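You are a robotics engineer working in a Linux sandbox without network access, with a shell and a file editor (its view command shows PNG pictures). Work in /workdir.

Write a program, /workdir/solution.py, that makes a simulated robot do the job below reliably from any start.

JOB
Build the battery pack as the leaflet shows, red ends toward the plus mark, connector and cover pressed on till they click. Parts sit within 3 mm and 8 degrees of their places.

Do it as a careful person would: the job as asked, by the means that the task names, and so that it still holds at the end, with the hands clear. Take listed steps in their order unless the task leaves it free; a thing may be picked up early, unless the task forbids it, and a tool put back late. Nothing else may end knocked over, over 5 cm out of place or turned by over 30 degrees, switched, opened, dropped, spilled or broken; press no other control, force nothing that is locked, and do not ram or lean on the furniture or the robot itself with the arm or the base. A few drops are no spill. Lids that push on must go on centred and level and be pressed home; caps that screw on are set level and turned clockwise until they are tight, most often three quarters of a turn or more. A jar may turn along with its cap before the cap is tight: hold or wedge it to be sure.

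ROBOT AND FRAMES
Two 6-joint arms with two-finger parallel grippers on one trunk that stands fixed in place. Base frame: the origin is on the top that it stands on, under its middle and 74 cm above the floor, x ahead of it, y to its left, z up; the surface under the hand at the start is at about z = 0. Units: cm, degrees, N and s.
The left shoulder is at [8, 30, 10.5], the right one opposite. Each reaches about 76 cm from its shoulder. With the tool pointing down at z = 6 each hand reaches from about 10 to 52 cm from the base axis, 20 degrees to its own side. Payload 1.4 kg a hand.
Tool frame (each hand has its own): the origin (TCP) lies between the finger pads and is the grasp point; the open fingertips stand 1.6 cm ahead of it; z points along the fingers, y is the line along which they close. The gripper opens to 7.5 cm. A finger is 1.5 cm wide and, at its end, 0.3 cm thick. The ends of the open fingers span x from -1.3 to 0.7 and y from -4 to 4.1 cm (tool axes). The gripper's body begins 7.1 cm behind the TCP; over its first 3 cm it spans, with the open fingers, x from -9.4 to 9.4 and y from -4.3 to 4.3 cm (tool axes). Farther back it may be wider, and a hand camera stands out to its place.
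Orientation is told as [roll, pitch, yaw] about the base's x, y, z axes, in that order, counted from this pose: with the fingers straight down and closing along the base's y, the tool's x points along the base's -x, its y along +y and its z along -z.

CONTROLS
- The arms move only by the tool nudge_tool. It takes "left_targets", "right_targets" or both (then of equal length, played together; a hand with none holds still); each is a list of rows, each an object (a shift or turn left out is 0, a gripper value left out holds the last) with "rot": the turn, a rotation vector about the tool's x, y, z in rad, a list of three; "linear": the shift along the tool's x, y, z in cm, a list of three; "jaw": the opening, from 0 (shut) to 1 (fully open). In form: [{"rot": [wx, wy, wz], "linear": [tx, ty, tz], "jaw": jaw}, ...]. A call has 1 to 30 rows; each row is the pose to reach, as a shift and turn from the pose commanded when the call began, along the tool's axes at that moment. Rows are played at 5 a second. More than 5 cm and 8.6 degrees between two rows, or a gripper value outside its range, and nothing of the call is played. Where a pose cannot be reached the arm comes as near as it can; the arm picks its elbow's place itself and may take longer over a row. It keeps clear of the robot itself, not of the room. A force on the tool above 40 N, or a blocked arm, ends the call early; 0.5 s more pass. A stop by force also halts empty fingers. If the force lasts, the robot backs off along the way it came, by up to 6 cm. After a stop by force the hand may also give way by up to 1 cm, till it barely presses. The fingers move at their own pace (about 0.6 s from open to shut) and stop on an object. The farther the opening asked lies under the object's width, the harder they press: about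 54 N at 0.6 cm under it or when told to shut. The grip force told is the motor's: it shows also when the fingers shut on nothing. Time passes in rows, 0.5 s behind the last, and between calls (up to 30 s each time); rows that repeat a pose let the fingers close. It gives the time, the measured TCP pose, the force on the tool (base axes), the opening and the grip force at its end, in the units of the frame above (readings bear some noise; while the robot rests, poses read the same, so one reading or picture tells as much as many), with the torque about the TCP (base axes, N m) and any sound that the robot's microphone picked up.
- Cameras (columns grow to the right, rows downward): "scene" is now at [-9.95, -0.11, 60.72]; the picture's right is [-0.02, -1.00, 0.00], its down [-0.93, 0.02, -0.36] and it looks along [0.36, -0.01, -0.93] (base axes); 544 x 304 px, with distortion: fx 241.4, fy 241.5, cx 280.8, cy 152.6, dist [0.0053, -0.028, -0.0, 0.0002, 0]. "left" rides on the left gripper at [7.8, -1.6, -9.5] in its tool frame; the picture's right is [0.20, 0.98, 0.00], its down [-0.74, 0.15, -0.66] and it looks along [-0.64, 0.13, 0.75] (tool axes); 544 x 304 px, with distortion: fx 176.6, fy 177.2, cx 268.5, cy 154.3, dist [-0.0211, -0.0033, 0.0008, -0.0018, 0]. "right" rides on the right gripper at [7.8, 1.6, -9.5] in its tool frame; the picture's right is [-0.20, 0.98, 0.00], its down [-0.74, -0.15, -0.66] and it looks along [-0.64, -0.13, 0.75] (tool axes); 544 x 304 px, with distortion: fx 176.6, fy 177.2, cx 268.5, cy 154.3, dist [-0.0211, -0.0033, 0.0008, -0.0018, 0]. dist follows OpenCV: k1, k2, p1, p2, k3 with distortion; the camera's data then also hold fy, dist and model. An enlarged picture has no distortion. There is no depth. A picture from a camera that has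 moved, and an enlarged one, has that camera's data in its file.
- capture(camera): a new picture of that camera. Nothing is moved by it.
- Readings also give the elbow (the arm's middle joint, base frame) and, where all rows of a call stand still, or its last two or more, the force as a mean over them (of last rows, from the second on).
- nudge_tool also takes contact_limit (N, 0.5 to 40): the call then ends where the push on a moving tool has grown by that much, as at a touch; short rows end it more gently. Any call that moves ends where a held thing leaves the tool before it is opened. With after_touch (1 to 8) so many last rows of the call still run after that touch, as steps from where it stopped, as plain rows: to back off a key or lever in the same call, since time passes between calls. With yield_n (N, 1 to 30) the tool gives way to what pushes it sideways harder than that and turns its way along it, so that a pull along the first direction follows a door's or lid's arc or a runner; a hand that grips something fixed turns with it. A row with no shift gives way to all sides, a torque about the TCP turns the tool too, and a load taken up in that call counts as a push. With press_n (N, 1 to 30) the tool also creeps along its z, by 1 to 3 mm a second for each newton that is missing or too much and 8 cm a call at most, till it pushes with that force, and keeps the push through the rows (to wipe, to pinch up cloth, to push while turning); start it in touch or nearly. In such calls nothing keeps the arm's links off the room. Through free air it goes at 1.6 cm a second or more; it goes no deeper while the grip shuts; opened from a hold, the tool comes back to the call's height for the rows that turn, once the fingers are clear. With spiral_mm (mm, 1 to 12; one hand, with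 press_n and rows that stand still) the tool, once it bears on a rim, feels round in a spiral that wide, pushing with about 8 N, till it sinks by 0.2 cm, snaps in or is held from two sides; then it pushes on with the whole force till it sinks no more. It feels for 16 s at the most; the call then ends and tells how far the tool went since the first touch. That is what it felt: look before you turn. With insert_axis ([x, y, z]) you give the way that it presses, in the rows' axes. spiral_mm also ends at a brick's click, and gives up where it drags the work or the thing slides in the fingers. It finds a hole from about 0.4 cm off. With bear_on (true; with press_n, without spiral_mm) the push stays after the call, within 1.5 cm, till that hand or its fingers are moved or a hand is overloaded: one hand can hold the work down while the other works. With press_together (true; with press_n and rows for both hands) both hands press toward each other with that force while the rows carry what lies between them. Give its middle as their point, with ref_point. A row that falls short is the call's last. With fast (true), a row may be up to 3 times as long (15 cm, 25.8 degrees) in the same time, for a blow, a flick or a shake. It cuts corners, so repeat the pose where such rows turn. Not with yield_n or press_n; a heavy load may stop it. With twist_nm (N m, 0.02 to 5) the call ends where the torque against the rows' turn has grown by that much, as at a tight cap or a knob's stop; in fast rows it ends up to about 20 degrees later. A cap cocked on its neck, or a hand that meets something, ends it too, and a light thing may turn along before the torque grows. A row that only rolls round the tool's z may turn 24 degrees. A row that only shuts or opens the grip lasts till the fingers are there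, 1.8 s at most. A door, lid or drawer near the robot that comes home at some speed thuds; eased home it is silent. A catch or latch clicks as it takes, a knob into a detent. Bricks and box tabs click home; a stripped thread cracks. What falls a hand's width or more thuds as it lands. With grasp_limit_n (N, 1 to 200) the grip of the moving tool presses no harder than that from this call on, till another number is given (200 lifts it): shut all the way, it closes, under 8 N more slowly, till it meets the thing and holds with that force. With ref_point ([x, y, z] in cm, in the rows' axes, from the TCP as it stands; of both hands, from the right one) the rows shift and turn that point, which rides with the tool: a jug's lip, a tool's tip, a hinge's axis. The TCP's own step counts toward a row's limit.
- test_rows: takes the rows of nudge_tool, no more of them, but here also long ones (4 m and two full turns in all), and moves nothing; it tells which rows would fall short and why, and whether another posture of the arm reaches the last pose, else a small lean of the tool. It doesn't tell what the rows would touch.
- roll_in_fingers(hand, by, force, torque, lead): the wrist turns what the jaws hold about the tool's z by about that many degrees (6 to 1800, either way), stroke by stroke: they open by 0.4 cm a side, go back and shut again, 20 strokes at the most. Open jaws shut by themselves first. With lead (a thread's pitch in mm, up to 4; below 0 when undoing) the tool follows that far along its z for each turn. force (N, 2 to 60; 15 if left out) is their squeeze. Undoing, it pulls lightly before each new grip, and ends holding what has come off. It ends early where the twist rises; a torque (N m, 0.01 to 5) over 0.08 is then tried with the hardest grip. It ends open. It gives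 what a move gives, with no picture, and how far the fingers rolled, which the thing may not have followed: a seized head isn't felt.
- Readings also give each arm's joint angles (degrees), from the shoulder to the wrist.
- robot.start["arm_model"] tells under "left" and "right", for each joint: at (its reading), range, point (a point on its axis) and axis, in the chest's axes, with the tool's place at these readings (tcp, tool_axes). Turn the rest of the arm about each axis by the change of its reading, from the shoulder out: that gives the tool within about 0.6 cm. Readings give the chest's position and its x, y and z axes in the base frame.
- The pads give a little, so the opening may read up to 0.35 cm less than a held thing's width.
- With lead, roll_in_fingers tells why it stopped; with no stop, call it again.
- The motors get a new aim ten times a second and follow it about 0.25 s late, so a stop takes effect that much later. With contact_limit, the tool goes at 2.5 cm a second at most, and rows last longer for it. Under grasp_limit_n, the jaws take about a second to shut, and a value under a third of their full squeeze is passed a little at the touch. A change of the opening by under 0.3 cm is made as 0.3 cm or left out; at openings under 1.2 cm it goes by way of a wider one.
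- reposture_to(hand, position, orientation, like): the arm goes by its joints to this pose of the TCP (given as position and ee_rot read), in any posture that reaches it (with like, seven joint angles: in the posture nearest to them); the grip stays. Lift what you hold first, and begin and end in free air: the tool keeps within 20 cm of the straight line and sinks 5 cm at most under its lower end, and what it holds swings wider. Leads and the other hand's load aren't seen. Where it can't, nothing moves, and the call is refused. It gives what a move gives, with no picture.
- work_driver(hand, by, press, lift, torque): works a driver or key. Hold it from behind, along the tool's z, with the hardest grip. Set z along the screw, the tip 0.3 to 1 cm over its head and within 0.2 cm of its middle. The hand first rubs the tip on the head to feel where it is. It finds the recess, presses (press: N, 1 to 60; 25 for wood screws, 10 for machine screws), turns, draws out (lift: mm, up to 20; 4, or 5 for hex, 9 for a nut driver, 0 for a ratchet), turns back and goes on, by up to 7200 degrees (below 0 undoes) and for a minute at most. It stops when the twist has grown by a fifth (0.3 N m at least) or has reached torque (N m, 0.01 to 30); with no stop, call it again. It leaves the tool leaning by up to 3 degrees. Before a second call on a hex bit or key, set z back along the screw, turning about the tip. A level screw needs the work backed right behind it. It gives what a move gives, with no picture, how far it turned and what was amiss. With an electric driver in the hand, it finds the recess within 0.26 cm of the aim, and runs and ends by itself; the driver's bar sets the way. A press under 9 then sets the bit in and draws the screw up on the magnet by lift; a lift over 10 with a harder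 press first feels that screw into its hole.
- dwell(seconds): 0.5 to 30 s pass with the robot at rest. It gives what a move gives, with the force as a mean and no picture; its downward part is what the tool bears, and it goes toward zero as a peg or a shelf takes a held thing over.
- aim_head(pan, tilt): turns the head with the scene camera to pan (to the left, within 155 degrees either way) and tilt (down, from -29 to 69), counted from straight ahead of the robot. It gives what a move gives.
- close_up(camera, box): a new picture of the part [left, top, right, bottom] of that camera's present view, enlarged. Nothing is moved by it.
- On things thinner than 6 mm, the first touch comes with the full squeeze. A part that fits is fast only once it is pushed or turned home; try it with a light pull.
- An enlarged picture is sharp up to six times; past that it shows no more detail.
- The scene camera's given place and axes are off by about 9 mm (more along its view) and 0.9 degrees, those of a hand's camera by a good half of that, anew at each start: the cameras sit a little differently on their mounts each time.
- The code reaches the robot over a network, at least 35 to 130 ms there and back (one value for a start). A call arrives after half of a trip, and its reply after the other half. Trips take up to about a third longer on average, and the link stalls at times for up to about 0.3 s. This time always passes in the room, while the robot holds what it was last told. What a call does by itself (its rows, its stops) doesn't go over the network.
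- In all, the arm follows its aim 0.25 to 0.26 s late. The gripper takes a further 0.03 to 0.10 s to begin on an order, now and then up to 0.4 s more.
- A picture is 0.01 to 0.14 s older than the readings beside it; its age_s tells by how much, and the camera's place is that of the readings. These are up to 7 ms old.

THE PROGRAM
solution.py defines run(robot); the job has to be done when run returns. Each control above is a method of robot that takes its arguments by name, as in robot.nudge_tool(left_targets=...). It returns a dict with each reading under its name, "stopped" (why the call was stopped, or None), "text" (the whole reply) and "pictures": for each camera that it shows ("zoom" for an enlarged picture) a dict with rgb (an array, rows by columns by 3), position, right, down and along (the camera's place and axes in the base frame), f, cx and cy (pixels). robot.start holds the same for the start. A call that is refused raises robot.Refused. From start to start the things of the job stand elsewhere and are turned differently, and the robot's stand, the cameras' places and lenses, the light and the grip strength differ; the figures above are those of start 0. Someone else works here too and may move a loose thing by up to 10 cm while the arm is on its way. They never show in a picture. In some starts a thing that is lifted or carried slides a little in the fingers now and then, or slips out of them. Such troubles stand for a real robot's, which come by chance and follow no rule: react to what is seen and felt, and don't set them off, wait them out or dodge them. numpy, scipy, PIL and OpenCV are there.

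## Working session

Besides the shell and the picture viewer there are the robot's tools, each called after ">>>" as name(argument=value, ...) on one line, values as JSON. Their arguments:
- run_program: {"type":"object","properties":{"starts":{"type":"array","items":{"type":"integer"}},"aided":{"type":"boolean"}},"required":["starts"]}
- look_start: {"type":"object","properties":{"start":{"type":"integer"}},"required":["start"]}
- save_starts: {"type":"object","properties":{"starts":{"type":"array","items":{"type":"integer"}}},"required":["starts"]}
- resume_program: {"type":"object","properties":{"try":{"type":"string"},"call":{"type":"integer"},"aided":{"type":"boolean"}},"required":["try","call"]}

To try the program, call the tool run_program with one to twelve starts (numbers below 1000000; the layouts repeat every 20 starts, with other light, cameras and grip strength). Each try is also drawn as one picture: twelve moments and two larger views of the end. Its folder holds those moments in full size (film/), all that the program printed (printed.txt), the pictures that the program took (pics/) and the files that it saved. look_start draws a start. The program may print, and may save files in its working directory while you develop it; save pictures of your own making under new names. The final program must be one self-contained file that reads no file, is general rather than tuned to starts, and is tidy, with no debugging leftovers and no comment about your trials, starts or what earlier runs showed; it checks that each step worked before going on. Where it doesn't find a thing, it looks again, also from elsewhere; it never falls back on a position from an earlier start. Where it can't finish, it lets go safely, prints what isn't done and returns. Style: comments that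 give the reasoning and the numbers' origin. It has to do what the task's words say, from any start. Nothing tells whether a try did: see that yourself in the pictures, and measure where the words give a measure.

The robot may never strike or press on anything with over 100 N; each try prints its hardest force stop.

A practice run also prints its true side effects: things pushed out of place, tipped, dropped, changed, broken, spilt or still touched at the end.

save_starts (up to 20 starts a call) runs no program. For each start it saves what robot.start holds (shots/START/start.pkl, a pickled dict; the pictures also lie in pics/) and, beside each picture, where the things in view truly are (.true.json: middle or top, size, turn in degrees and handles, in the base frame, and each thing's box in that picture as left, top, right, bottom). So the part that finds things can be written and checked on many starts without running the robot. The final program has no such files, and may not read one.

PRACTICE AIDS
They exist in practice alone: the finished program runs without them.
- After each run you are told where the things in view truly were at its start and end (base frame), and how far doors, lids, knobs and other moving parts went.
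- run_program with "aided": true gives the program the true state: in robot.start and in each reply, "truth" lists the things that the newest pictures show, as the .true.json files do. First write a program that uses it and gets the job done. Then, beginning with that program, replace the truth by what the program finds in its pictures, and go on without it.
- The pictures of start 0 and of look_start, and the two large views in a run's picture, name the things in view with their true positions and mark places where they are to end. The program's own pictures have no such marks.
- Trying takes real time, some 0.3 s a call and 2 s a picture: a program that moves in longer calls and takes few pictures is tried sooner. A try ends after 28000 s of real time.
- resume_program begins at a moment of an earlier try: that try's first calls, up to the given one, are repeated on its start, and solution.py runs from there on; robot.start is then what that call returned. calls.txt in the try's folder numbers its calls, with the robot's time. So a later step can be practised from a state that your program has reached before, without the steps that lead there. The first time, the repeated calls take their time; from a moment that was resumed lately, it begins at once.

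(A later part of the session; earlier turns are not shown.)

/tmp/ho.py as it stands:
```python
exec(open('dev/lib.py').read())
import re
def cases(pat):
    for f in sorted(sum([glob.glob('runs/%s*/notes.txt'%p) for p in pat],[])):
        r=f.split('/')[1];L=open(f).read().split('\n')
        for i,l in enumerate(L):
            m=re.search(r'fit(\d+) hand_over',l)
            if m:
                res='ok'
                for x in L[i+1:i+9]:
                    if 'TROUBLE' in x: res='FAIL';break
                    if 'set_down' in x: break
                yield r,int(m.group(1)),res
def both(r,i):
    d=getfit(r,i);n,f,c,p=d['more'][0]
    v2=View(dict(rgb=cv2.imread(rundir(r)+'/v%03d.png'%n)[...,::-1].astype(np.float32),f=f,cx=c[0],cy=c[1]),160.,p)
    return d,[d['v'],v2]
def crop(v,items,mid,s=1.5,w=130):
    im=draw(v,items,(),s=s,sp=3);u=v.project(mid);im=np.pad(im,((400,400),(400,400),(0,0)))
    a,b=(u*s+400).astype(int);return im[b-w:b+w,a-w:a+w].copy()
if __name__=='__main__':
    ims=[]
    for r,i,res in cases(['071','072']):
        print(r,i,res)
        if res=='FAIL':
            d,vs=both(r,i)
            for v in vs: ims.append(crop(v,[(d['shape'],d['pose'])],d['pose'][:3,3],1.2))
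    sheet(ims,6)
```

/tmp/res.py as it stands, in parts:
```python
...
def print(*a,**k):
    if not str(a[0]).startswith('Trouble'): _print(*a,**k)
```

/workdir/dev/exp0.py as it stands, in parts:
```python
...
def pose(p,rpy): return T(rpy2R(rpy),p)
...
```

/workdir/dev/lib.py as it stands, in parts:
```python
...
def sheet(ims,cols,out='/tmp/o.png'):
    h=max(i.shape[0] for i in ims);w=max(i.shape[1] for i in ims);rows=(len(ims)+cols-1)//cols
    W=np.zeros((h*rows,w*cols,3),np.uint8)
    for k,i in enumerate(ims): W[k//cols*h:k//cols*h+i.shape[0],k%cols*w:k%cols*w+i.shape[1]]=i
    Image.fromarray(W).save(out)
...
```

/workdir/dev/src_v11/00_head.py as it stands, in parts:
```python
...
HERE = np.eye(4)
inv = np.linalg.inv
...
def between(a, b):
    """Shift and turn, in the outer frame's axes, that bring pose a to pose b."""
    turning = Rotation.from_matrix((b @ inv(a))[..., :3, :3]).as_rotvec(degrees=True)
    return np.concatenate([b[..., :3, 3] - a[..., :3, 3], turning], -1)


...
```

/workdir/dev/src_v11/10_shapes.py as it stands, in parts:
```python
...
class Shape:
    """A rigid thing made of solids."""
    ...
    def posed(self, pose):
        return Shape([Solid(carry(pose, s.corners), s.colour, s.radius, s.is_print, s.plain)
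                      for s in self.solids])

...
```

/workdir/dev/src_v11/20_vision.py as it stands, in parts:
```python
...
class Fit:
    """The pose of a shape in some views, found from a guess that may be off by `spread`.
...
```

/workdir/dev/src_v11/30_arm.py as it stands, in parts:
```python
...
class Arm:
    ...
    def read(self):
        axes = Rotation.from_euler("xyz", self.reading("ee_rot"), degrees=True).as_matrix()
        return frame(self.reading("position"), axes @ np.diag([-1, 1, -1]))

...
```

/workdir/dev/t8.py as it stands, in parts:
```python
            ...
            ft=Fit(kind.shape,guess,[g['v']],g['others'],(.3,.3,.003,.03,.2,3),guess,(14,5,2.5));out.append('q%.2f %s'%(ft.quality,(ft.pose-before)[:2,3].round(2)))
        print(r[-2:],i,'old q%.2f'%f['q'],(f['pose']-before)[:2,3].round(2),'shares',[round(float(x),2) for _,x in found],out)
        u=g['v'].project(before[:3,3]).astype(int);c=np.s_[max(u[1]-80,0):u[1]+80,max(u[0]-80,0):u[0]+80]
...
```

```bash
cd /workdir && cat dev/src/10_shapes.py | sed -n 1,330p
```

```text
# ------------------------------------------------------------------------------ shapes

# Colours of upward faces as the cameras show them, with the table counted as 1, 1, 1.
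TABLE, WHITE, PAPER, STEEL = (1, 1, 1), (1.15, 1.2, 1.3), (1.15, 1.2, 1.28), (1, 1, 1.05)
BLACK, DARK, PINK = (.33, .34, .38), (.2, .2, .22), (1.08, .84, 1.01)
JIG_BLUE, BLUE, RED = (.2, .6, 1), (.35, .5, 1.04), (1.02, .32, .31)
TEAL, GREEN, YELLOW, OCHRE = (.32, .85, .85), (.33, .58, .44), (1.15, .88, .25), (.6, .45, .13)


class Solid:
    """A convex piece of one colour, its edges rounded by radius.

    A print lies flat on another piece and hides nothing; a plain piece shows its outline only.
    """

    def __init__(self, corners, colour, radius=0., is_print=False, plain=False):
        corners = np.array(corners, float)
        self.corners, self.colour = corners, np.array(colour, float)
        self.radius, self.is_print, self.plain = radius, is_print, plain or is_print
        hull = ConvexHull(corners)
        _, first, face = np.unique(np.round(hull.equations, 4) + 0., axis=0,
                                   return_index=True, return_inverse=True)
        self.planes, face = hull.equations[first], face.ravel()
        self.triangles, self.normals = corners[hull.simplices], hull.equations[:, :3]
        self.edges = []         # both ends and the normals of both faces
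        for i, (triangle, neighbours) in enumerate(zip(hull.simplices, hull.neighbors)):
            for k, j in enumerate(neighbours):
                if face[i] < face[j]:
                    self.edges.append([*corners[np.delete(triangle, k)],
                                       self.planes[face[i], :3], self.planes[face[j], :3]])


def box(x, y, z, colour, **options):
    return Solid(list(itertools.product(x, y, z)), colour, **options)


def centred(size, colour, **options):
    return box(*[(-s / 2, s / 2) for s in size], colour, **options)


def prism(axis, span, middle, radius, colour, sides=24, **options):
    """A cylinder along one axis; middle holds its other two coordinates."""
    ring = [(middle[0] + radius * np.cos(a), middle[1] + radius * np.sin(a))
            for a in np.linspace(0, 2 * np.pi, sides, endpoint=False)]
    return Solid([np.insert(p, axis, s) for p in ring for s in span], colour, **options)


def rod(a, b, radius):
    """A rough cylinder between two points."""
    along = unit(np.subtract(b, a))
    across = unit(np.cross(along, (.6, .7, .4)))
    ring = radius * Rotation.from_rotvec(np.arange(8)[:, None] * np.pi / 4 * along).apply(across)
    return Solid(np.vstack([a + ring, b + ring]), BLACK)


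class Shape:
    """A rigid thing made of solids."""

    def __init__(self, solids):
        self.solids, self.bulk = solids, [s for s in solids if not s.is_print]
        corners = np.vstack([s.corners for s in self.bulk])
        self.low, self.high = corners.min(0), corners.max(0)
        self.size = self.high - self.low
        self.box = np.array(list(itertools.product(*zip(self.low, self.high))))
        most = max(len(s.planes) for s in self.bulk)
        self.planes = np.array([np.resize(s.planes, (most, 4)) for s in self.bulk], np.float32)
        self.colours = np.array([s.colour for s in self.bulk])
        ordered = self.bulk + [s for s in solids if s.is_print]
        self.edges = np.array([e for s in ordered for e in s.edges])
        self.owner = np.array([i for i, s in enumerate(ordered) for _ in s.edges])
        self.edge_colour = np.array([s.colour for s in ordered])[self.owner]
        self.edge_radius = np.array([s.radius for s in ordered])[self.owner]
        self.edge_plain = np.array([s.plain for s in ordered])[self.owner]
        self.edge_print = self.owner >= len(self.bulk)

    def posed(self, pose):
        return Shape([Solid(carry(pose, s.corners), s.colour, s.radius, s.is_print, s.plain)
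                      for s in self.solids])

    def skin(self):
        """Points spread evenly over the outside: places, normals, colours, area of each."""
        triangles = np.vstack([s.triangles for s in self.solids])
        normals = np.vstack([s.normals for s in self.solids])
        colours = np.array([s.colour for s in self.solids for _ in s.triangles])
        sides = triangles[:, 1:] - triangles[:, :1]
        areas = np.cumsum(norm(np.cross(sides[:, 0], sides[:, 1]), axis=1)) / 2
        count = 900
        face = np.searchsorted(areas, (np.arange(count) + .5) / count * areas[-1])
        share = np.arange(count)[:, None] * (.7549, .5698) % 1         # an even sequence
        share = np.where(share.sum(1, keepdims=True) > 1, 1 - share, share)
        points = triangles[face, 0] + np.einsum("nk,nki->ni", share, sides[face])
        lifted = np.c_[points + .002 * normals[face], np.ones(count)]
        bare = np.all([(lifted @ s.planes.T).max(1) > 0 for s in self.solids], 0)
        return points[bare], normals[face][bare], colours[face][bare], areas[-1] / count

    def clearance(self, pose, points, far=3.):
        """How far points lie outside the shape; from `far` on, outside its box."""
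        local = carry(inv(pose), points)
        room = np.maximum(self.low - local, local - self.high).max(-1)
        near = room < far
        inside = local[near].astype(np.float32)
        room[near] = np.min([(inside @ s[:, :3].T + s[:, 3]).max(1) for s in self.planes], 0)
        return room

    def cast(self, pose, eye, rays, skip=None):
        """Distance, colour and normal where rays meet the shape; skip names a solid for each ray."""
        depth, (colour, normal) = np.full(len(rays), np.inf), np.zeros((2, len(rays), 3))
        eye, rays = carry(inv(pose), eye), rays @ pose[:3, :3] + 1e-9
        ends = (np.array([self.low, self.high])[:, None] - eye) / rays
        near = np.flatnonzero(np.maximum(ends.min(0).max(1), 0) <= ends.max(0).min(1))
        if not len(near):
            return depth, colour, normal
        solids, faces, _ = self.planes.shape
        flat = self.planes.transpose(1, 0, 2).reshape(-1, 4)
        slope = (flat[:, :3] @ rays[near].T.astype(np.float32)).reshape(faces, solids, -1)
        slope[slope == 0] = 1e-9
        meet = -(flat @ np.append(eye, 1).astype(np.float32)).reshape(faces, solids, 1) / slope
        entries = np.where(slope < 0, meet, -np.inf)
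        enter, leave = entries.max(0), np.where(slope > 0, meet, np.inf).min(0)
        enter[(enter > leave) | (enter < 0)] = np.inf
        index = np.arange(len(near))
        if skip is not None:
            own = skip[near] < solids
            enter[skip[near][own], index[own]] = np.inf
        solid = enter.argmin(0)
        normal[near] = self.planes[solid, entries[:, solid, index].argmax(0), :3] @ pose[:3, :3].T
        depth[near], colour[near] = enter[solid, index], self.colours[solid]
        return depth, colour, normal


def lit(colour, normal, rays=None, ground=None):
    """The light comes from above: upright faces show about half as bright. Seen at a
    grazing angle a face mirrors the shaded ground behind it (Schlick's rule)."""
    colour = colour * (.5 + .5 * np.clip(normal[:, 2:], -.3, 1))
    if ground is None:
        return colour
    mirrored = (1 - np.abs(np.sum(normal * rays, 1, keepdims=True))) ** 5
    return colour + mirrored * (.8 * ground - colour)


# The jig and the case, measured from enlarged pictures taken all round them.
JIG_TOP, FLOOR, RIM = 1.02, 1.2, 2.1
RIB_X, CHANNEL_PITCH, PLATE_PITCH = -.372, 2.2, 7.1
BOARD_X, SOCKET_Y, SOCKET_RIM = 2.4, -12.35, 1.7


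def rib(x, y, top=RIM, lead=(1, 1, 1, 1)):
    """A wall of the case, with a lead-in of 0.09 x 0.14 on its -x, +x, -y, +y sides."""
    x, y, cut = sorted(x), sorted(y), .09 * np.array(lead)
    crest = (x[0] + cut[0], x[1] - cut[1]), (y[0] + cut[2], y[1] - cut[3]), (top,)
    return Solid([*itertools.product(x, y, (FLOOR, top - .14)), *itertools.product(*crest)], BLACK)


def jig_shape():
    ink = (JIG_TOP, JIG_TOP + .003)
    solids = [box((-5.08, 4.35), (-14.49, 14.49), (0, JIG_TOP), JIG_BLUE, radius=.25, plain=True),
              box((-4.77, -3.37), (-11.453, -9.853), ink, RED, is_print=True),
              box((-3.946, -3.546), (10.257, 11.091), ink, WHITE, is_print=True),
              box((-2.95, 2.95), (-13.25, 11.2), (JIG_TOP, FLOOR), BLACK),
              box((1.975, 2.105), (-10.9, 10.9), (FLOOR, 1.88), BLACK)]
    solids += [prism(2, ink, (x, y), .304, STEEL, sides=16, is_print=True)
               for x in (-4.518, 3.785) for y in (-13.92, 13.92)]
    for x in RIB_X + CHANNEL_PITCH * np.arange(-1, 2):
        for y in PLATE_PITCH * np.arange(-1, 2):
            solids.append(rib((x - .154, x + .154), (y - 3.312, y + 3.312)))
    for s in (-1, 1):
        inward = (s > 0, s < 0)
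        solids += [rib((2.7 * s, 2.95 * s), (-11.2, 11.2), lead=inward + (0, 0)),
                   rib((-2.7, 2.7), (10.9 * s, 11.2 * s), lead=(0, 0) + inward),
                   rib((2.105, 2.7), (6.06 * s, 6.675 * s), lead=(0, 0) + inward)]
        for t in (-1, 1):
            solids += [rib((1.2 * s, 1.8 * s), SOCKET_Y + t * np.array([.636, .848]),
                           SOCKET_RIM, (0, 0, t > 0, t < 0)),
                       rib((1.835 * s, 2.047 * s), SOCKET_Y + t * np.array([.3, .6]),
                           SOCKET_RIM, inward + (0, 0))]
    return Shape(solids)


# Every part has its origin in its middle, x along its length and z up as it is built in;
# the fingers close along its y. The red end of a cell and of the cover is at +x.

def board_shape():
    chips = [box((x - w / 2, x + w / 2), (-.225, .225), (-h / 2, h / 2), DARK, radius=.02)
             for x, w, h in ((0, 1.2, 1), (2.4, .7, .6), (-2.4, .7, .6), (4.5, .9, .5), (-4.5, .9, .5))]
    return Shape([centred((12, .2, 1.8), GREEN, radius=.03), *chips])


def plate_shape(colour):
    return Shape([centred((4.5, .34, 1.8), colour, radius=.04),
                  centred((3.4, .39, .7), STEEL, plain=True)])


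def cell_shape():
    return Shape([prism(0, (-3.2, 2.1), (0, 0), .91, TEAL),
                  prism(0, (2.1, 3.145), (0, 0), .91, RED),
                  prism(0, (3.145, 3.25), (0, 0), .38, STEEL, plain=True),
                  prism(0, (-3.22, -3.2), (0, 0), .65, STEEL, plain=True)])


def connector_shape():
    slots = [box((x - .046, x + .046), (-.44, .44), (.8, .805), OCHRE, is_print=True)
             for x in .45 * np.arange(-3, 4)]
    return Shape([centred((3.6, 1.2, 1.6), YELLOW, radius=.1, plain=True), *slots])


def cover_shape():
    return Shape([centred((22.4, 5.89, 1.2), BLACK, radius=.04, plain=True),
                  box((-8, 4.03), (-2.005, 2.005), (.6, .605), PAPER, is_print=True),
                  box((8.02, 10.03), (-2.51, 2.51), (.6, .605), RED, is_print=True)])


JIG = jig_shape()
CASE = Shape([solid for solid in JIG.solids if tuple(solid.colour) == BLACK])
BED = Shape([solid for solid in JIG.solids if solid not in CASE.solids])
TABLE_TOP = Shape([box((-200, 200), (-200, 200), (-1, 0), TABLE)]), HERE


# The hand in its tool frame, measured from its own camera's pictures at several openings.
TIP, TIP_X = 1.6, (-.85, .25)
TIP_MIDDLE = np.array([np.mean(TIP_X), 0, TIP])


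def finger_section(side, gap, height, inner, outer):
    """Corners of a finger at a height over its tip; the far edge leans back by 41 degrees."""
    return [(x, side * (gap / 2 + y + .03 * height), TIP - height)
            for x in (TIP_X[0] - .87 * height, TIP_X[1] + .01 * height) for y in (inner, outer)]


@functools.lru_cache(64)
def fingers_shape(gap):
    solids = []
    for side in (-1, 1):
        for start, end, radius in (((.08, 0, .15), (6.6, 0, .15), 0),               # pad
                                   ((0, .1, .31), (6.6, .1, 1.23), .07),            # blade
                                   ((2.76, .12, .7), (6.6, .12, 2.15), .07)):       # root
            solids.append(Solid(finger_section(side, gap, *start) + finger_section(side, gap, *end),
                                BLACK, radius=radius, plain=True))
    return Shape(solids)


def hand_points(gap):
    """Points on the fingers' outside, and on the gripper's body, camera and wrist."""
    fingers = [np.linspace(*finger_section(side, gap, height, 0, thick)[1::2], 5)
               for side in (-1, 1) for height, thick in ((0, .31), (.6, .41), (1.2, .52), (2, .65),
                                                         (2.76, .78), (4.5, 1.4), (6.6, 2.15))]
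    ring = turn(np.arange(0, 360, 30)[:, None] * Z)[:, :3, 0]
    body = [ring * radius + (-4.4, 0, z) for radius, z in ((5, -7.1), (5.5, -12), (7, -17), (5, -24))]
    body.append(list(itertools.product((-9.4, .6, 6.5, 9.4), (-3.5, 0, 3.5), (-7.6, -11))))
    return np.vstack(fingers), np.vstack(body)


# The head's mast and the arms' feet, in the base frame. The robot keeps its hands off the
# feet's flat plates, too, as if they were as high as the first joint.
POSTS = Shape([prism(2, (0, 1.5), (0, 0), 5.7, BLACK, 12), rod((0, 0, 0), (-4, 0, 30), 3.6),
               *[rod((6, y, 0), (6, y, 14), 5.5) for y in (-30, 30)]])
ROBOT = Shape([*POSTS.solids,
               *[box((2.3, 9.7), (y - 10.2, y + 10.2), (0, 6.4), BLACK) for y in (-30, 30)]])
```

```bash
cd /workdir && cat dev/src/20_vision.py; cat dev/lib.py; cat dev/hooks.py
```

```text
# ------------------------------------------------------------------- fitting to pictures

def camera_pose(picture):
    """The pose of a camera in the base frame, as the robot reads it."""
    axes = np.array([picture[k] for k in ("right", "down", "along")]).T
    return frame(picture["position"], Rotation.from_matrix(axes).as_matrix())


def chroma(colour):
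    """Red-green and yellow-blue content, whatever the brightness."""
    r, g, b = np.moveaxis(colour, -1, 0)
    return np.stack([r - g, (r + g) / 2 - b], -1) / ((r + g + b)[..., None] / 3 + .08)


def contrast(step):
    """A colour step with its brightness counted down: shadows change that the most."""
    return step - .5 * step.mean(-1, keepdims=True)


def table_colour(picture):
    """The table fills most of any wide picture, so the commonest bright colour is its own."""
    pixels = picture["rgb"][::3, ::3].reshape(-1, 3).astype(float)
    pixels = pixels[pixels.sum(1) > np.percentile(pixels.sum(1), 40)]
    colour, tints = np.median(pixels, 0), chroma(pixels / 255)
    for width in (.15, .08, .04, .04):
        colour = np.median(pixels[norm(tints - chroma(colour / 255), axis=1) < width], 0)
    return colour


def lens(picture):
    return np.array([[picture["f"], 0, picture["cx"]], [0, picture["f"], picture["cy"]], [0, 0, 1]])


def stitched(tiles):
    """Enlarged pictures joined into one. Each has its own exposure, so each is made as
    bright as those before it where they overlap."""
    f = max(tile["f"] for tile in tiles)
    corners = np.array([inv(lens(tile)) @ (u, v, 1) for tile in tiles
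                        for u, v in ((0, 0), np.subtract(tile["rgb"].shape[1::-1], 1))])[:, :2] * f
    cx, cy = -corners.min(0)
    size = tuple(np.ptp(corners, axis=0).astype(int) + 1)
    joined = {"f": f, "cx": cx, "cy": cy, "rgb": np.zeros((*size[::-1], 3), np.float32)}
    for tile in tiles:
        warp, rgb = (lens(joined) @ inv(lens(tile)))[:2], tile["rgb"].astype(np.float32)
        inside = cv2.warpAffine(np.ones(rgb.shape[:2]), warp, size, flags=cv2.INTER_NEAREST) > 0
        new = cv2.warpAffine(rgb, warp, size, flags=cv2.INTER_CUBIC, borderMode=cv2.BORDER_REPLICATE)
        new, old = new[inside], joined["rgb"][inside]
        fair = (np.maximum(new, old).max(1) < 250) & (np.minimum(new, old).max(1) > 10)
        joined["rgb"][inside] = new * (old[fair].sum() + 1) / (new[fair].sum() + 1)
    return joined


class View:
    """One picture without distortion, its colours divided by the table's."""

    def __init__(self, picture, white, pose):
        self.f, self.centre = picture["f"], np.array([picture["cx"], picture["cy"]])
        self.image = (picture["rgb"] / white).astype(np.float32)
        self.size = np.array(self.image.shape[1::-1])
        self.pose = pose

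    @property
    def eye(self):
        return self.pose[:3, 3]

    def rays(self, pixels):
        local = np.concatenate([(pixels - self.centre) / self.f, np.ones_like(pixels[..., :1])], -1)
        return unit(local) @ self.pose[:3, :3].T

    def project(self, points):
        local = carry(inv(self.pose), points)
        return self.f * local[..., :2] / np.maximum(local[..., 2:], 1e-3) + self.centre

    def shows(self, pixels, margin=2):
        return ((pixels > margin) & (pixels < self.size - 1 - margin)).all(-1)

    def sample(self, pixels, blur=.7):
        image = cv2.GaussianBlur(self.image, (0, 0), blur)
        pixels = pixels.astype(np.float32)
        return cv2.remap(image, pixels[..., 0], pixels[..., 1], cv2.INTER_LINEAR,
                         borderMode=cv2.BORDER_REPLICATE)


def cast_all(things, eye, rays):
    """Distance and colour at which rays first meet any of the (shape, pose) pairs."""
    depth, colour = np.full(len(rays), np.inf), np.ones((len(rays), 3))
    for shape, pose in things:
        d, c, normal = shape.cast(pose, eye, rays)
        colour[d < depth] = lit(c, normal)[d < depth]
        depth = np.minimum(depth, d)
    return depth, colour


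def outline(shape, pose, view, others, spacing):
    """Points on the edges that the view should show.

    Gives the points, the edge's normal in the picture, the colours expected before and
    behind the edge along that normal, and whether it is a crease between two seen faces.
    """
    eye = view.eye
    ends, normals = carry(pose, shape.edges[:, :2]), shape.edges[:, 2:] @ pose[:3, :3].T
    facing = np.einsum("eki,ei->ek", normals, unit(eye - ends.mean(1)))
    order = np.argsort(-facing, axis=1)
    normals = np.take_along_axis(normals, order[..., None], 1)
    crease = facing.min(1) > 0
    smooth = shape.edge_plain | (np.sum(normals[:, 0] * normals[:, 1], 1) > .9)
    wanted = (facing.max(1) > 0) & ~(crease & smooth)
    along = ends[:, 1] - ends[:, 0]
    sight = ends.mean(1) - eye
    pixels = view.f * norm(np.cross(along, unit(sight)), axis=1) / norm(sight, axis=1)
    count = np.where(wanted & (pixels > 1.5), np.clip(np.round(pixels / spacing), 1, 200), 0)
    count = count.astype(int)
    e = np.repeat(np.arange(len(count)), count)
    share = (np.arange(len(e)) - np.repeat(np.cumsum(count) - count, count) + .5) / count[e]
    points = ends[e, 0] + along[e] * share[:, None]
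    seen = view.shows(view.project(points))
    e, points = e[seen], points[seen]
    front, back, along, crease = normals[e, 0], normals[e, 1], unit(along[e]), crease[e]
    # 'out' leads across the line of sight, away from the face that is turned to the camera.
    out = unit(np.cross(points - eye, along))
    out *= np.sign(np.sum(out * (back - front * np.sum(front * back, 1)[:, None]), 1))[:, None]
    bulge = np.where(crease[:, None], unit(front + back), out)
    points = points + shape.edge_radius[e, None] * (bulge - front - back)
    distance = norm(points - eye, axis=1)
    rays = unit(points + out * (distance / view.f * .7)[:, None] - eye)
    depth, behind = cast_all(others, eye, rays)
    own_depth, *own = shape.cast(pose, eye, rays, skip=shape.owner[e])
    behind = np.where((own_depth < depth)[:, None], lit(*own, rays, behind), behind)
    shown = np.where(shape.edge_print[e, None], pose[:3, 2], front)     # a print has no sides
    before = lit(shape.edge_colour[e], shown, rays, behind)
    behind[crease] = lit(shape.edge_colour[e], back, rays, behind)[crease]
    seen = np.minimum(depth, own_depth) > distance * (1 - 3 / view.f) - .02
    seen &= norm(behind - before, axis=1) > .12 * norm(behind + before, axis=1) / 2
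    tangent = unit(view.project(points + .01 * along) - view.project(points))
    normal = tangent[:, ::-1] * (1, -1)
    side = np.sum(normal * (view.project(points + .01 * out) - view.project(points)), 1)
    return [a[seen] for a in (points, normal * np.sign(side)[:, None], before, behind, crease)]


def edge_candidates(view, pixels, normal, before, behind, reach):
    """Places along each normal (in pixels) where the picture has the expected colour step,
    each with a score from 0 to 1."""
    step = max(1., reach / 14)
    offsets = step * np.arange(-np.ceil(reach / step) - 3, np.ceil(reach / step) + 3.5)
    line = pixels[:, None] + normal[:, None] * offsets[:, None]
    aside = normal[:, None, ::-1] * (1.5, -1.5)
    strips = view.sample(np.vstack([line - aside, line, line + aside]), .7 * step)
    profile = strips.reshape(3, *line.shape[:2], 3).mean(0)
    rise = contrast(profile[:, 2:] - profile[:, :-2])
    strength = norm(rise, axis=2)
    low, mid, high = strength[:, 1:-3], strength[:, 2:-2], strength[:, 3:-1]
    place = offsets[3:-3] + step * .5 * (low - high) / np.minimum(low - 2 * mid + high, -1e-6)
    agree = np.einsum("nki,ni->nk", unit(rise[:, 2:-2]), unit(contrast(behind - before)))
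    # Under 0.012 a step is grain; from 0.05 on (a tenth of the case's grey) it is sure.
    score = ((mid >= low) & (mid > high)) * np.clip((mid - .012) / .04, 0, 1)
    score *= np.clip(agree, 0, 1) ** 3 * view.shows(line[:, 3:-3], 1)
    for side, colour in ((profile[:, 1:-5], before), (profile[:, 5:-1], behind)):
        expected = chroma(colour)[:, None]
        score *= np.exp(-.5 * (norm(chroma(side) - expected, axis=2)
                               / (.25 + .3 * norm(expected, axis=2))) ** 2)
    best = np.argsort(-score, axis=1)[:, :6]
    return np.take_along_axis(place, best, 1), np.take_along_axis(score, best, 1)


class Fit:
    """The pose of a shape in some views, found from a guess that may be off by `spread`.

    spread holds three shifts and three turns, in and about the pivot pose. `quality` is the
    share of the expected edges that were found.
    Blur and glare swell an outline, which would make a thin part seem much nearer; so that
    swelling is a seventh unknown.
    """

    def __init__(self, shape, guess, views, others, spread, pivot=None, reaches=(10, 4, 2.5)):
        self.pivot = frame(guess[:3, 3]) if pivot is None else pivot
        self.spread = np.append(spread, .02)
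        self.step, self.pose = np.zeros(7), guess
        for stage, reach in enumerate(reaches):
            found = [self.measure(shape, view, others, reach) for view in views]
            found = [f for f in found if f]
            if not found:
                self.quality = 0.
                return
            lever, place, score = (np.vstack(column) for column in zip(*found))
            self.solve(lever, place, score, reach, search=stage == 0 and reach > 5)
            self.pose = displaced(self.step[:6], self.pivot) @ guess

    def measure(self, shape, view, others, reach):
        """For each edge point: its pixels per unit of step, and its candidates."""
        points, normal, before, behind, crease = outline(shape, self.pose, view, others, 4 + reach / 5)
        if len(points) < 4:
            return None
        pixels = view.project(points)
        pivot = self.pivot @ frame(self.step[:3])
        lever = [np.sum((view.project(carry(displaced(1e-3 * axis, pivot), points)) - pixels)
                        * normal, 1) * 1e3 for axis in np.eye(6)]
        lever.append(~crease * view.f / norm(points - view.eye, axis=1))
        pixels = pixels + normal * (lever[6] * self.step[6])[:, None]
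        return np.array(lever).T, *edge_candidates(view, pixels, normal, before, behind, reach)

    def solve(self, lever, place, score, reach, search):
        """Pulls the edges to their candidates, ever more narrowly."""
        prior = np.diag(1 / self.spread ** 2)
        # Neighbouring points share their errors, so many of them count for little more.
        worth = min(1., 150 / len(lever))

        def pull(step, width):
            miss = place - (lever @ step)[:, None]
            weight = score * np.exp(-.5 * (miss / width) ** 2)
            return miss, weight, weight.sum(1)

        def merit(step, width):
            total = self.step + step
            return worth * np.log(.1 + pull(step, width)[2]).sum() - .5 * total @ prior @ total

        def settle(step, widths):
            for width in widths:
                miss, weight, total = pull(step, width)
                trust = worth * total / (total + .1) / max(width / 2, .4) ** 2
                stiffness = lever.T @ (lever * trust[:, None]) + prior
                aim = (weight * miss).sum(1) / (total + 1e-9)
                step = step + np.linalg.solve(
                    stiffness, lever.T @ (trust * aim) - prior @ (self.step + step))
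            return step

        last = max(.7, reach / 8)
        starts = [(np.zeros(7), reach / 2)]
        if search:      # a likely wrong neighbour is ruled out by trying many starting poses
            steps = np.random.default_rng(0).normal(size=(400, 7)) * self.spread
            ranked = sorted(steps, key=lambda step: -merit(step, reach / 5))
            starts += [(step, reach / 4) for step in ranked[:8]]
        results = [settle(step, np.geomspace(width, last, 10)) for step, width in starts]
        step = max(results, key=lambda result: merit(result, last))
        self.step = self.step + step
        self.quality = np.mean(pull(step, max(last, 1.))[2] > .15)
import glob,os,sys,pickle,time,json
for _f in sorted(glob.glob('/workdir/dev/src/*.py')): exec(compile(open(_f).read(),_f,'exec'))
from PIL import Image
np.set_printoptions(precision=3,suppress=True,linewidth=170)
def load(run): return pickle.load(open(glob.glob(f'/workdir/runs/{run}*/log.pkl')[0],'rb'))
def bytag(log,tag,name='close_up'): return [list(e[2]['pictures'].values())[0] for e in log if e[0]==name and e[1]['tag']==tag]
def draw(view,items,others=(),s=2,g=.65,sp=2.5):
    im=np.clip(view.image/max(1.,np.percentile(view.image,99.5)),0,1)**g
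    im=cv2.resize((im*255).astype(np.uint8),None,fx=s,fy=s,interpolation=cv2.INTER_CUBIC)
    cols=[(255,255,0),(255,0,255),(0,255,0),(255,0,0)]
    for i,(sh,po) in enumerate(items):
        pts=outline(sh,po,view,[o for o in list(others)+list(items) if o[1] is not po],sp)[0]
        for u in np.round((view.project(pts)+.5)*s-.5).astype(int):
            if 0<=u[0]<im.shape[1] and 0<=u[1]<im.shape[0]: im[u[1],u[0]]=cols[i%4]
    return im
def sheet(ims,cols,out='/tmp/o.png'):
    h=max(i.shape[0] for i in ims);w=max(i.shape[1] for i in ims);rows=(len(ims)+cols-1)//cols
    W=np.zeros((h*rows,w*cols,3),np.uint8)
    for k,i in enumerate(ims): W[k//cols*h:k//cols*h+i.shape[0],k%cols*w:k%cols*w+i.shape[1]]=i
    Image.fromarray(W).save(out)
def tool(r,h='right'): return frame(r[h+'_position'],Rotation.from_euler('xyz',r[h+'_ee_rot'],degrees=True).as_matrix()@np.diag([-1,1,-1]))
def state_before(log,pic):
    "last readings before a picture"
    last={}
    for e in log:
        last={**last,**e[2]}
        if any(p is pic for p in e[2].get('pictures',{}).values()): return last
def face(view,pose,o,a,b,ra,rb,s=60,grid=1.):
    A,B=np.meshgrid(np.arange(ra[0],ra[1],1/s),np.arange(rb[1],rb[0],-1/s))
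    uv=view.project(carry(pose,np.array(o)+A[...,None]*a+B[...,None]*b))
    im=(np.clip(view.sample(uv,.3)/1.3,0,1)**.7*255).astype(np.uint8).copy()
    for g in np.arange(np.ceil(ra[0]/grid)*grid,ra[1],grid):
        u=int(round((g-ra[0])*s));im[::5,min(u,im.shape[1]-1)]=(255,0,255);cv2.putText(im,'%g'%round(g,2),(u+2,12),0,.4,(255,0,0),1)
    for g in np.arange(np.ceil(rb[0]/grid)*grid,rb[1],grid):
        u=int(round((rb[1]-g)*s));im[min(u,im.shape[0]-1),::5]=(255,0,255);cv2.putText(im,'%g'%round(g,2),(2,u-2),0,.4,(255,0,0),1)
    return im
LAYOUT=CASE_AT={0:(28.6,0),1:(38.6,0),2:(38.6,5),3:(38.6,0),4:(38.6,0),5:(38.6,5),6:(38.6,5),7:(38.6,-10),8:(38.6,-10),9:(38.6,0),10:(33.6,-5),11:(33.6,0),12:(33.6,0),13:(38.6,5),14:(33.6,-5),15:(38.6,0),16:(38.6,0),17:(38.6,0),18:(38.6,10),19:(33.6,-5)}
def survey(i):
    log=pickle.load(open('/workdir/runs/%s_start%d/log.pkl'%('011' if i<10 else '012',i),'rb'))
    whole=bytag(log,'full')[0];v=View(stitched(bytag(log,'tile'),whole),table_colour(whole),camera_pose(whole))
    return v,log
def show(im,g=.8,top=1.35): return (np.clip(im/top,0,1)**g*255).astype(np.uint8)
_S={}
def sv(i):
    if not _S: _S.update(pickle.load(open('/workdir/dev/surveys.pkl','rb')))
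    im,f,c,P,tr=_S[i];return View(dict(rgb=im.astype(np.float32),f=f,cx=c[0],cy=c[1]),1.,P),list({(t['name'],round(t['centre'][1])):t for t in tr}.values())
def note(*a): print(*a)
def rundir(r): return '/workdir/runs/'+r if os.path.isdir('/workdir/runs/'+r) else sorted(glob.glob('/workdir/runs/%s*'%r))[-1]
def getshape(s):
    if isinstance(s,str): return JIG if s=='jig' else [k.forms[-(s[:2]=='ly')] for k in (BOARD,CELL,CONNECTOR,COVER,*PLATES.values()) if s.endswith(k.name)][0].shape
    return Shape([Solid(c,col,radius=r,plain=True) for c,col,r in s])
def getfit(r,i):
    d=dict(pickle.load(open(rundir(r)+'/fits.pkl','rb'))[i])
    d['v']=View(dict(rgb=cv2.imread(rundir(r)+'/v%03d.png'%d['n'])[...,::-1].astype(np.float32),f=d['f'],cx=d['c'][0],cy=d['c'][1]),160.,d['view'])
    d['shape']=getshape(d['shape']);d['others']=[(getshape(s),p) for s,p in d['others']];return d
def overlay(r,i,size=(640,400),pad=25,whole=False):
    d=getfit(r,i);v=d['v'];u=v.project(carry(d['pose'],d['shape'].box))
    lo=np.clip(u.min(0)-pad,0,v.size-40);hi=np.clip(u.max(0)+pad,lo+40,v.size)
    if whole: lo,hi=np.zeros(2),v.size
    s=float(min(np.array(size)/(hi-lo)));s=min(s,4)
    im=draw(v,[(d['shape'],d['pose'])],d['others'],s=s,sp=4/s)[int(lo[1]*s):int(hi[1]*s),int(lo[0]*s):int(hi[0]*s)].copy()
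    cv2.putText(im,'%d q%.2f'%(i,d['q']),(2,12),0,.45,(255,0,0),1);return im
def plot(series,title,w=420,h=280,grid=None):
    im=np.full((h,w,3),255,np.uint8);lo=min(np.min(s) for s in series);hi=max(np.max(s) for s in series)+1e-6
    Yp=lambda v:(h-8-(np.asarray(v)-lo)/(hi-lo)*(h-26)).astype(int)
    if grid:
        for g in np.arange(np.ceil(lo/grid)*grid,hi,grid): im[Yp(g),::3]=170
    for s,c in zip(series,[(0,0,255),(255,0,0),(0,150,0)]):
        p=np.c_[np.linspace(4,w-4,len(s)).astype(int),Yp(s)];cv2.polylines(im,[p.astype(np.int32)],False,c,1,cv2.LINE_AA)
        for q in p: cv2.circle(im,tuple(q.tolist()),1,c,-1)
    cv2.putText(im,'%s %.2f..%.2f'%(title,lo,hi),(3,12),0,.45,(0,0,0),1);return im


# ======== dev hooks
import pickle, sys, time, traceback
np.set_printoptions(precision=2, suppress=True, linewidth=200)
_LOG=open('notes.txt','w'); _FITS=[]; _N=[0]; _T0=time.time(); _CALLS=[]
def note(*a): print('[%d]'%_N[0],*a,file=_LOG,flush=True)
def _name(shape):
    for k in (BOARD,CELL,CONNECTOR,COVER,*PLATES.values()):
        if k.shape is shape: return k.name
        if k.forms[-1].shape is shape: return 'lying '+k.name
    return 'jig' if shape is JIG or shape is BED else 'fingers'
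def _tag(shape): return _name(shape) if _name(shape)!='fingers' else shape.solids
_call=Rig.call
def _c(self,name,**k):
    r=_call(self,name,**k); _N[0]+=1
    _CALLS.append((name,k,{**{a:b for a,b in r.items() if a!='pictures'},'est':[(_name(a.load.kind.shape),a.hand,a.grip) for a in getattr(self,'arms',[]) if a.load],'base':self.base[:3,3]}))
    if name not in('close_up','test_rows'):
        odd=[l for l in r['text'].split('\n') if not re.match(r'(stops so far|clock|left_|right_|chest|head pan|(left|right) joints allow)',l)]
        if odd: note('   !',name,' | '.join(odd)[:420])
    return r
Rig.call=_c
_vi=View.__init__
def _v(self,*a): _vi(self,*a); self.n=_N[0]
View.__init__=_v
_sv0=Fit.solve
def _s(self,lever,*a,**k):
    self.count=len(lever);_sv0(self,lever,*a,**k)
Fit.solve=_s;Fit.count=0
_init=Fit.__init__; _VIEWS={}
def _i(self,shape,guess,views,others,spread,*a,**k):
    _init(self,shape,guess,views,others,spread,*a,**k)
    for v in views[::-1]:
      if not hasattr(v,'saved'):
        v.saved=1; cv2.imwrite('v%03d.png'%v.n,np.clip(v.image[...,::-1]*160,0,255).astype(np.uint8))
    _FITS.append(dict(more=[(w.n,w.f,w.centre,w.pose.copy()) for w in views[1:]],n=v.n,f=v.f,c=v.centre,view=v.pose.copy(),shape=_tag(shape),guess=guess,pose=self.pose,spread=spread,a=a,k=k,q=self.quality,
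        others=[(_tag(s),p) for s,p in others],by=sys._getframe(1).f_code.co_name))
    if (self.spread[0]>.07 or _FITS[-1]['by']!='fitted') and _FITS[-1]['by'] not in('<genexpr>','fit_loose','sight_load'): note('   fit%d %s %s q%.2f n%d'%(len(_FITS)-1,_FITS[-1]['by'],_name(shape),self.quality,self.count),self.step)
Fit.__init__=_i
def _wrap(cls,name,after=None):
    f=getattr(cls,name)
    def g(self,*a,**k):
        if not after: note(name,*[getattr(x,'side',None) or x.kind.name for x in a if isinstance(x,(Arm,Part))],'t=%d'%(time.time()-_T0))
        r=f(self,*a,**k)
        if after: after(self,r,*a)
        return r
    setattr(cls,name,g)
for _n in('meet_jig','pick','place','comb','set_down','retrieve','hand_over'): _wrap(Job,_n)
_wrap(Job,'survey',lambda s,r,*a:note('survey base',s.rig.base[:3,3],len(s.pads),len(s.leaflets),[(p.kind.name,*p.pose[:2,3].round(1).tolist()) for p in s.loose]))
_wrap(Job,'plan',lambda s,r,*a:note('plan',r[0].side,r[1].kind.name,r[1].pose[:3,3],'grasp',r[2][:3,3],r[2][:3,2],'seat' if r[3] else 'detour seat',r[4][:3,3]))
_wrap(Arm,'set_gap',lambda s,r,g,*a:note('   gap',round(g,2),'->',s.gap,s.reading('grasp_force')))
_KINDS={k.name:k for k in (BOARD,CELL,CONNECTOR,COVER,*PLATES.values())}; _SEATS=[s for st in STEPS for s in st]; _STATES={}; _RESUME=None
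_ARM=('met_jig','commanded','mount','stiffness','evidence','last_joints','last_rest')
_plan=Job.plan
def _p(self,*a,**k):
    if not any(a.load for a in self.rig.arms):
        import copy
        _STATES[_N[0]]=copy.deepcopy(dict(arms=[{k:getattr(a,k) for k in _ARM} for a in self.rig.arms],base=self.rig.base,readings={k:v for k,v in self.rig.readings.items() if k!='pictures'},
          loose=[(p.kind.name,p.pose) for p in self.loose],built=[(p.kind.name,p.pose) for p in self.built],open=[_SEATS.index(s) for s in self.open],
          pads=[(s.solids[0].corners,p) for s,p in self.pads],leaflets=[(s.solids[0].corners,p) for s,p in self.leaflets],busy=self.busy and self.busy.side,head_mount=self.head_mount,clearings=self.clearings))
    return _plan(self,*a,**k)
Job.plan=_p
_jinit=Job.__init__
def _ji(self,robot):
    if not _RESUME:
        _STATES['start']=robot.start;return _jinit(self,robot)
    S=pickle.load(open('/workdir/runs/%s/states.pkl'%_RESUME[0],'rb'));s=S[_RESUME[1]];_STATES['start']=S['start'];_N[0]=_RESUME[1];_CALLS.extend([('x',{},{})]*_N[0])
    class R:
        start=S['start']
        def __getattr__(_,n): return getattr(robot,n)
    _jinit(self,R());r=self.rig;r.readings.update(s['readings']);r.base=s['base']
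    for a,d in zip(r.arms,s['arms']): a.__dict__.update({'met_jig':True,**d})
    self.loose,self.built=([Part(_KINDS[n],p) for n,p in s[k]] for k in('loose','built'));self.open=[_SEATS[i] for i in s['open']]
    self.pads=[(Shape([Solid(c,PINK)]),p) for c,p in s['pads']];self.leaflets=[(Shape([Solid(c,WHITE)]),p) for c,p in s['leaflets']]
    self.head_mount=s['head_mount'];self.clearings=s.get('clearings');self.busy={a.side:a for a in r.arms}.get(s['busy'])
Job.__init__=_ji
_survey=Job.survey
def _sv(self):
    if _RESUME and not hasattr(self,'resumed'): self.resumed=True;return
    _survey(self)
Job.survey=_sv
_ALWAYS_FEEL=False
_ls=Job.looks_seated
def _l(self,arm,part,hand):
    r=_ls(self,arm,part,hand)
    return r and not (_ALWAYS_FEEL and not part.kind.catch)
Job.looks_seated=_l
_run=run
def run(robot):
    try: _run(robot)
    except Exception as e:
        note(traceback.format_exc()); print(repr(e))
    finally:
        note('end t=%d'%(time.time()-_T0)); pickle.dump(_CALLS,open('calls.pkl','wb')); pickle.dump(_STATES,open('states.pkl','wb')); pickle.dump([{**d,'shape':d['shape'] if isinstance(d['shape'],str) else [(s.corners,s.colour,s.radius) for s in d['shape']],'others':[(s if isinstance(s,str) else [(x.corners,x.colour,x.radius) for x in s],p) for s,p in d['others']]} for d in _FITS],open('fits.pkl','wb'))
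```

```bash
cd /workdir && cat > /tmp/ho2.py <<'E'
exec(open('/tmp/ho.py').read().split("if __name__")[0])
ims=[]
for r,i,res in cases(['068','069','070','071','072']):
    try: d,vs=both(r,i)
    except Exception as e: print(r,i,'x');continue
    fs,gh=d['others'][0];held=inv(d['guess'])@gh
    comp=Shape([*d['shape'].solids,*fs.posed(held).solids])
    t=time.time()
    f1=Fit(comp,d['guess'],vs,d['others'][1:],np.repeat((.4,3),3),reaches=(28,10,4,2.5))
    f2=Fit(d['shape'],f1.pose,vs,[(fs,f1.pose@held),*d['others'][1:]],np.repeat((.1,1.5),3),reaches=(6,2.5))
    loc=lambda p:between(HERE,inv(d['guess'])@p)
    print(r[4:],i,res,'col',d['shape'].colours[0][:1],'old q%.2f'%d['q'],loc(d['pose']).round(1),'| comp q%.2f'%f1.quality,loc(f1.pose).round(1),'| re q%.2f'%f2.quality,loc(f2.pose).round(1))
    if res=='FAIL':
        for v in vs: ims.append(crop(v,[(comp,f1.pose)],f1.pose[:3,3],1.2))
sheet(ims,6)
E
OMP_NUM_THREADS=1 python3 /tmp/ho2.py | sed 's/  */ /g'
```

```text
start8025 251 ok col [1.15] old q0.67 [ 0. -0.4 -0.4 0.9 -1. 3.3] | comp q0.62 [ 0.2 0.2 0.8 -3. 0.2 1.2] | re q0.74 [ 0.2 0. 0.8 -0.9 -0.5 2.7]
start8025 427 ok col [1.15] old q0.89 [ 0. 0.7 -0.5 0.1 1.5 0.2] | comp q0.42 [-0.1 0.7 -0.2 0.6 -3. -1.5] | re q0.77 [ 0. 0.7 -0.5 0.1 0.4 0.2]
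start8027 286 FAIL col [1.15] old q0.46 [ 0.2 -0.3 1.1 4.6 -0.7 -1.7] | comp q0.31 [ 0.4 -0.3 -0.2 -1.3 4.3 2.4] | re q0.56 [ 0.2 -0.1 -0.2 0.4 0.4 -0.3]
start8027 459 FAIL col [1.15] old q0.45 [ 0.8 0.1 0.8 0.1 -0.1 -0.4] | comp q0.35 [ 0.2 0.4 0.1 -2.8 -10.2 -3.7] | re q0.47 [ 0.1 0.4 0.2 -2.2 -2.3 -0.5]
start8030 228 ok col [1.15] old q0.54 [ 0.3 -0.3 -0.3 0.9 0.5 -1.1] | comp q0.36 [ 0.8 -0.9 -2.1 5.7 -7.5 2.2] | re q0.48 [ 0.6 -0.9 -2. 3.8 -6. 1.5]
start8034 357 ok col [1.15] old q0.47 [ 0.3 0. -1.3 12.4 -7.5 -3.1] | comp q0.42 [ 0.2 0.1 0.2 -1.1 3.6 1.8] | re q0.47 [ 0. 0.2 0. -2.2 1.3 1.7]
start8034 583 ok col [1.15] old q0.73 [ 0.2 0.3 -0. -0.7 -0.3 -1.2] | comp q0.53 [ 0.2 0.3 0. -1.5 -0.7 -0.1] | re q0.75 [ 0.2 0.3 -0. -0.7 0.8 -1.2]
start8042 835 ok col [1.15] old q0.58 [-0. 0.6 -0.2 14.7 5.4 2.9] | comp q0.44 [ 0.2 -0.1 0. 3.6 -12.9 -4.6] | re q0.34 [ -0.1 -0.2 0.1 -1.8 -12.3 -6.6]
start8042 960 FAIL col [1.15] old q0.76 [ 0.1 1.1 0.1 -1.7 0.6 -1.2] | comp q0.45 [ 0.3 0.9 0.2 -8.5 11.1 2. ] | re q0.59 [ 0.1 1. 0.1 -2.7 3.6 1.3]
start8044 756 ok col [1.02] old q0.90 [ 0.1 0.4 0.1 -0. -0.9 -0.4] | comp q0.72 [ 0.2 0.4 0.2 4.7 5.2 -0.8] | re q0.90 [ 0.2 0.4 0.1 0.7 0.3 -0.7]
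start8045 268 ok col [1.15] old q0.60 [ 0.3 0.2 -0.5 3.4 -5.5 -1.8] | comp q0.48 [ 0.3 0.2 -0.4 4.1 -1.8 0.7] | re q0.58 [ 0.2 0.3 -0.4 5.1 -2.1 -0.3]
start8045 613 ok col [1.02] old q0.71 [-0. 0.1 0. 0.8 -0.6 -1.5] | comp q0.53 [-0. 0. 0.2 6.9 0.9 1.1] | re q0.73 [-0. 0.1 0. 0.8 -0.2 -1.5]
start8047 191 ok col [0.35] old q0.60 [ 0.4 -0. -0.7 -0.9 -0.3 2.4] | comp q0.50 [ 0.5 0. -0.6 2.5 0.1 1.6] | re q0.67 [ 0.4 -0. -0.7 -0.8 -0.2 2.4]
start8047 350 ok col [1.15] old q0.50 [ 0.3 -0.6 -1. 4.3 0.6 0.4] | comp q0.59 [ 0. -0.1 0.4 -11.1 -2.4 2.2] | re q0.51 [ 0.3 0.1 0.9 -17.5 -3.1 2.7]
start8047 564 ok col [1.15] old q0.41 [ 0.3 -0.5 0.1 -3.1 -2.5 -5.7] | comp q0.56 [ 0.5 -0.4 -0.2 3.7 0.3 2.2] | re q0.40 [ 0.5 -0.7 0.5 7.1 3.9 3.6]
start8047 789 FAIL col [1.15] old q0.43 [-0.5 -0.8 -0.5 -0.9 0. -1.2] | comp q0.46 [ 0.4 -0.7 -0.3 7.7 -4.4 0.2] | re q0.85 [ 0.4 -0.8 -0.5 6.1 -3.5 -0. ]
start8051 229 ok col [0.35] old q0.53 [ 0.6 0.3 0.2 -3.7 -0.3 -0.4] | comp q0.38 [ 0.6 0.4 0.1 1.3 -1.3 -0.7] | re q0.49 [ 0.6 0.3 0.2 -3.3 -0.6 -0.4]
```

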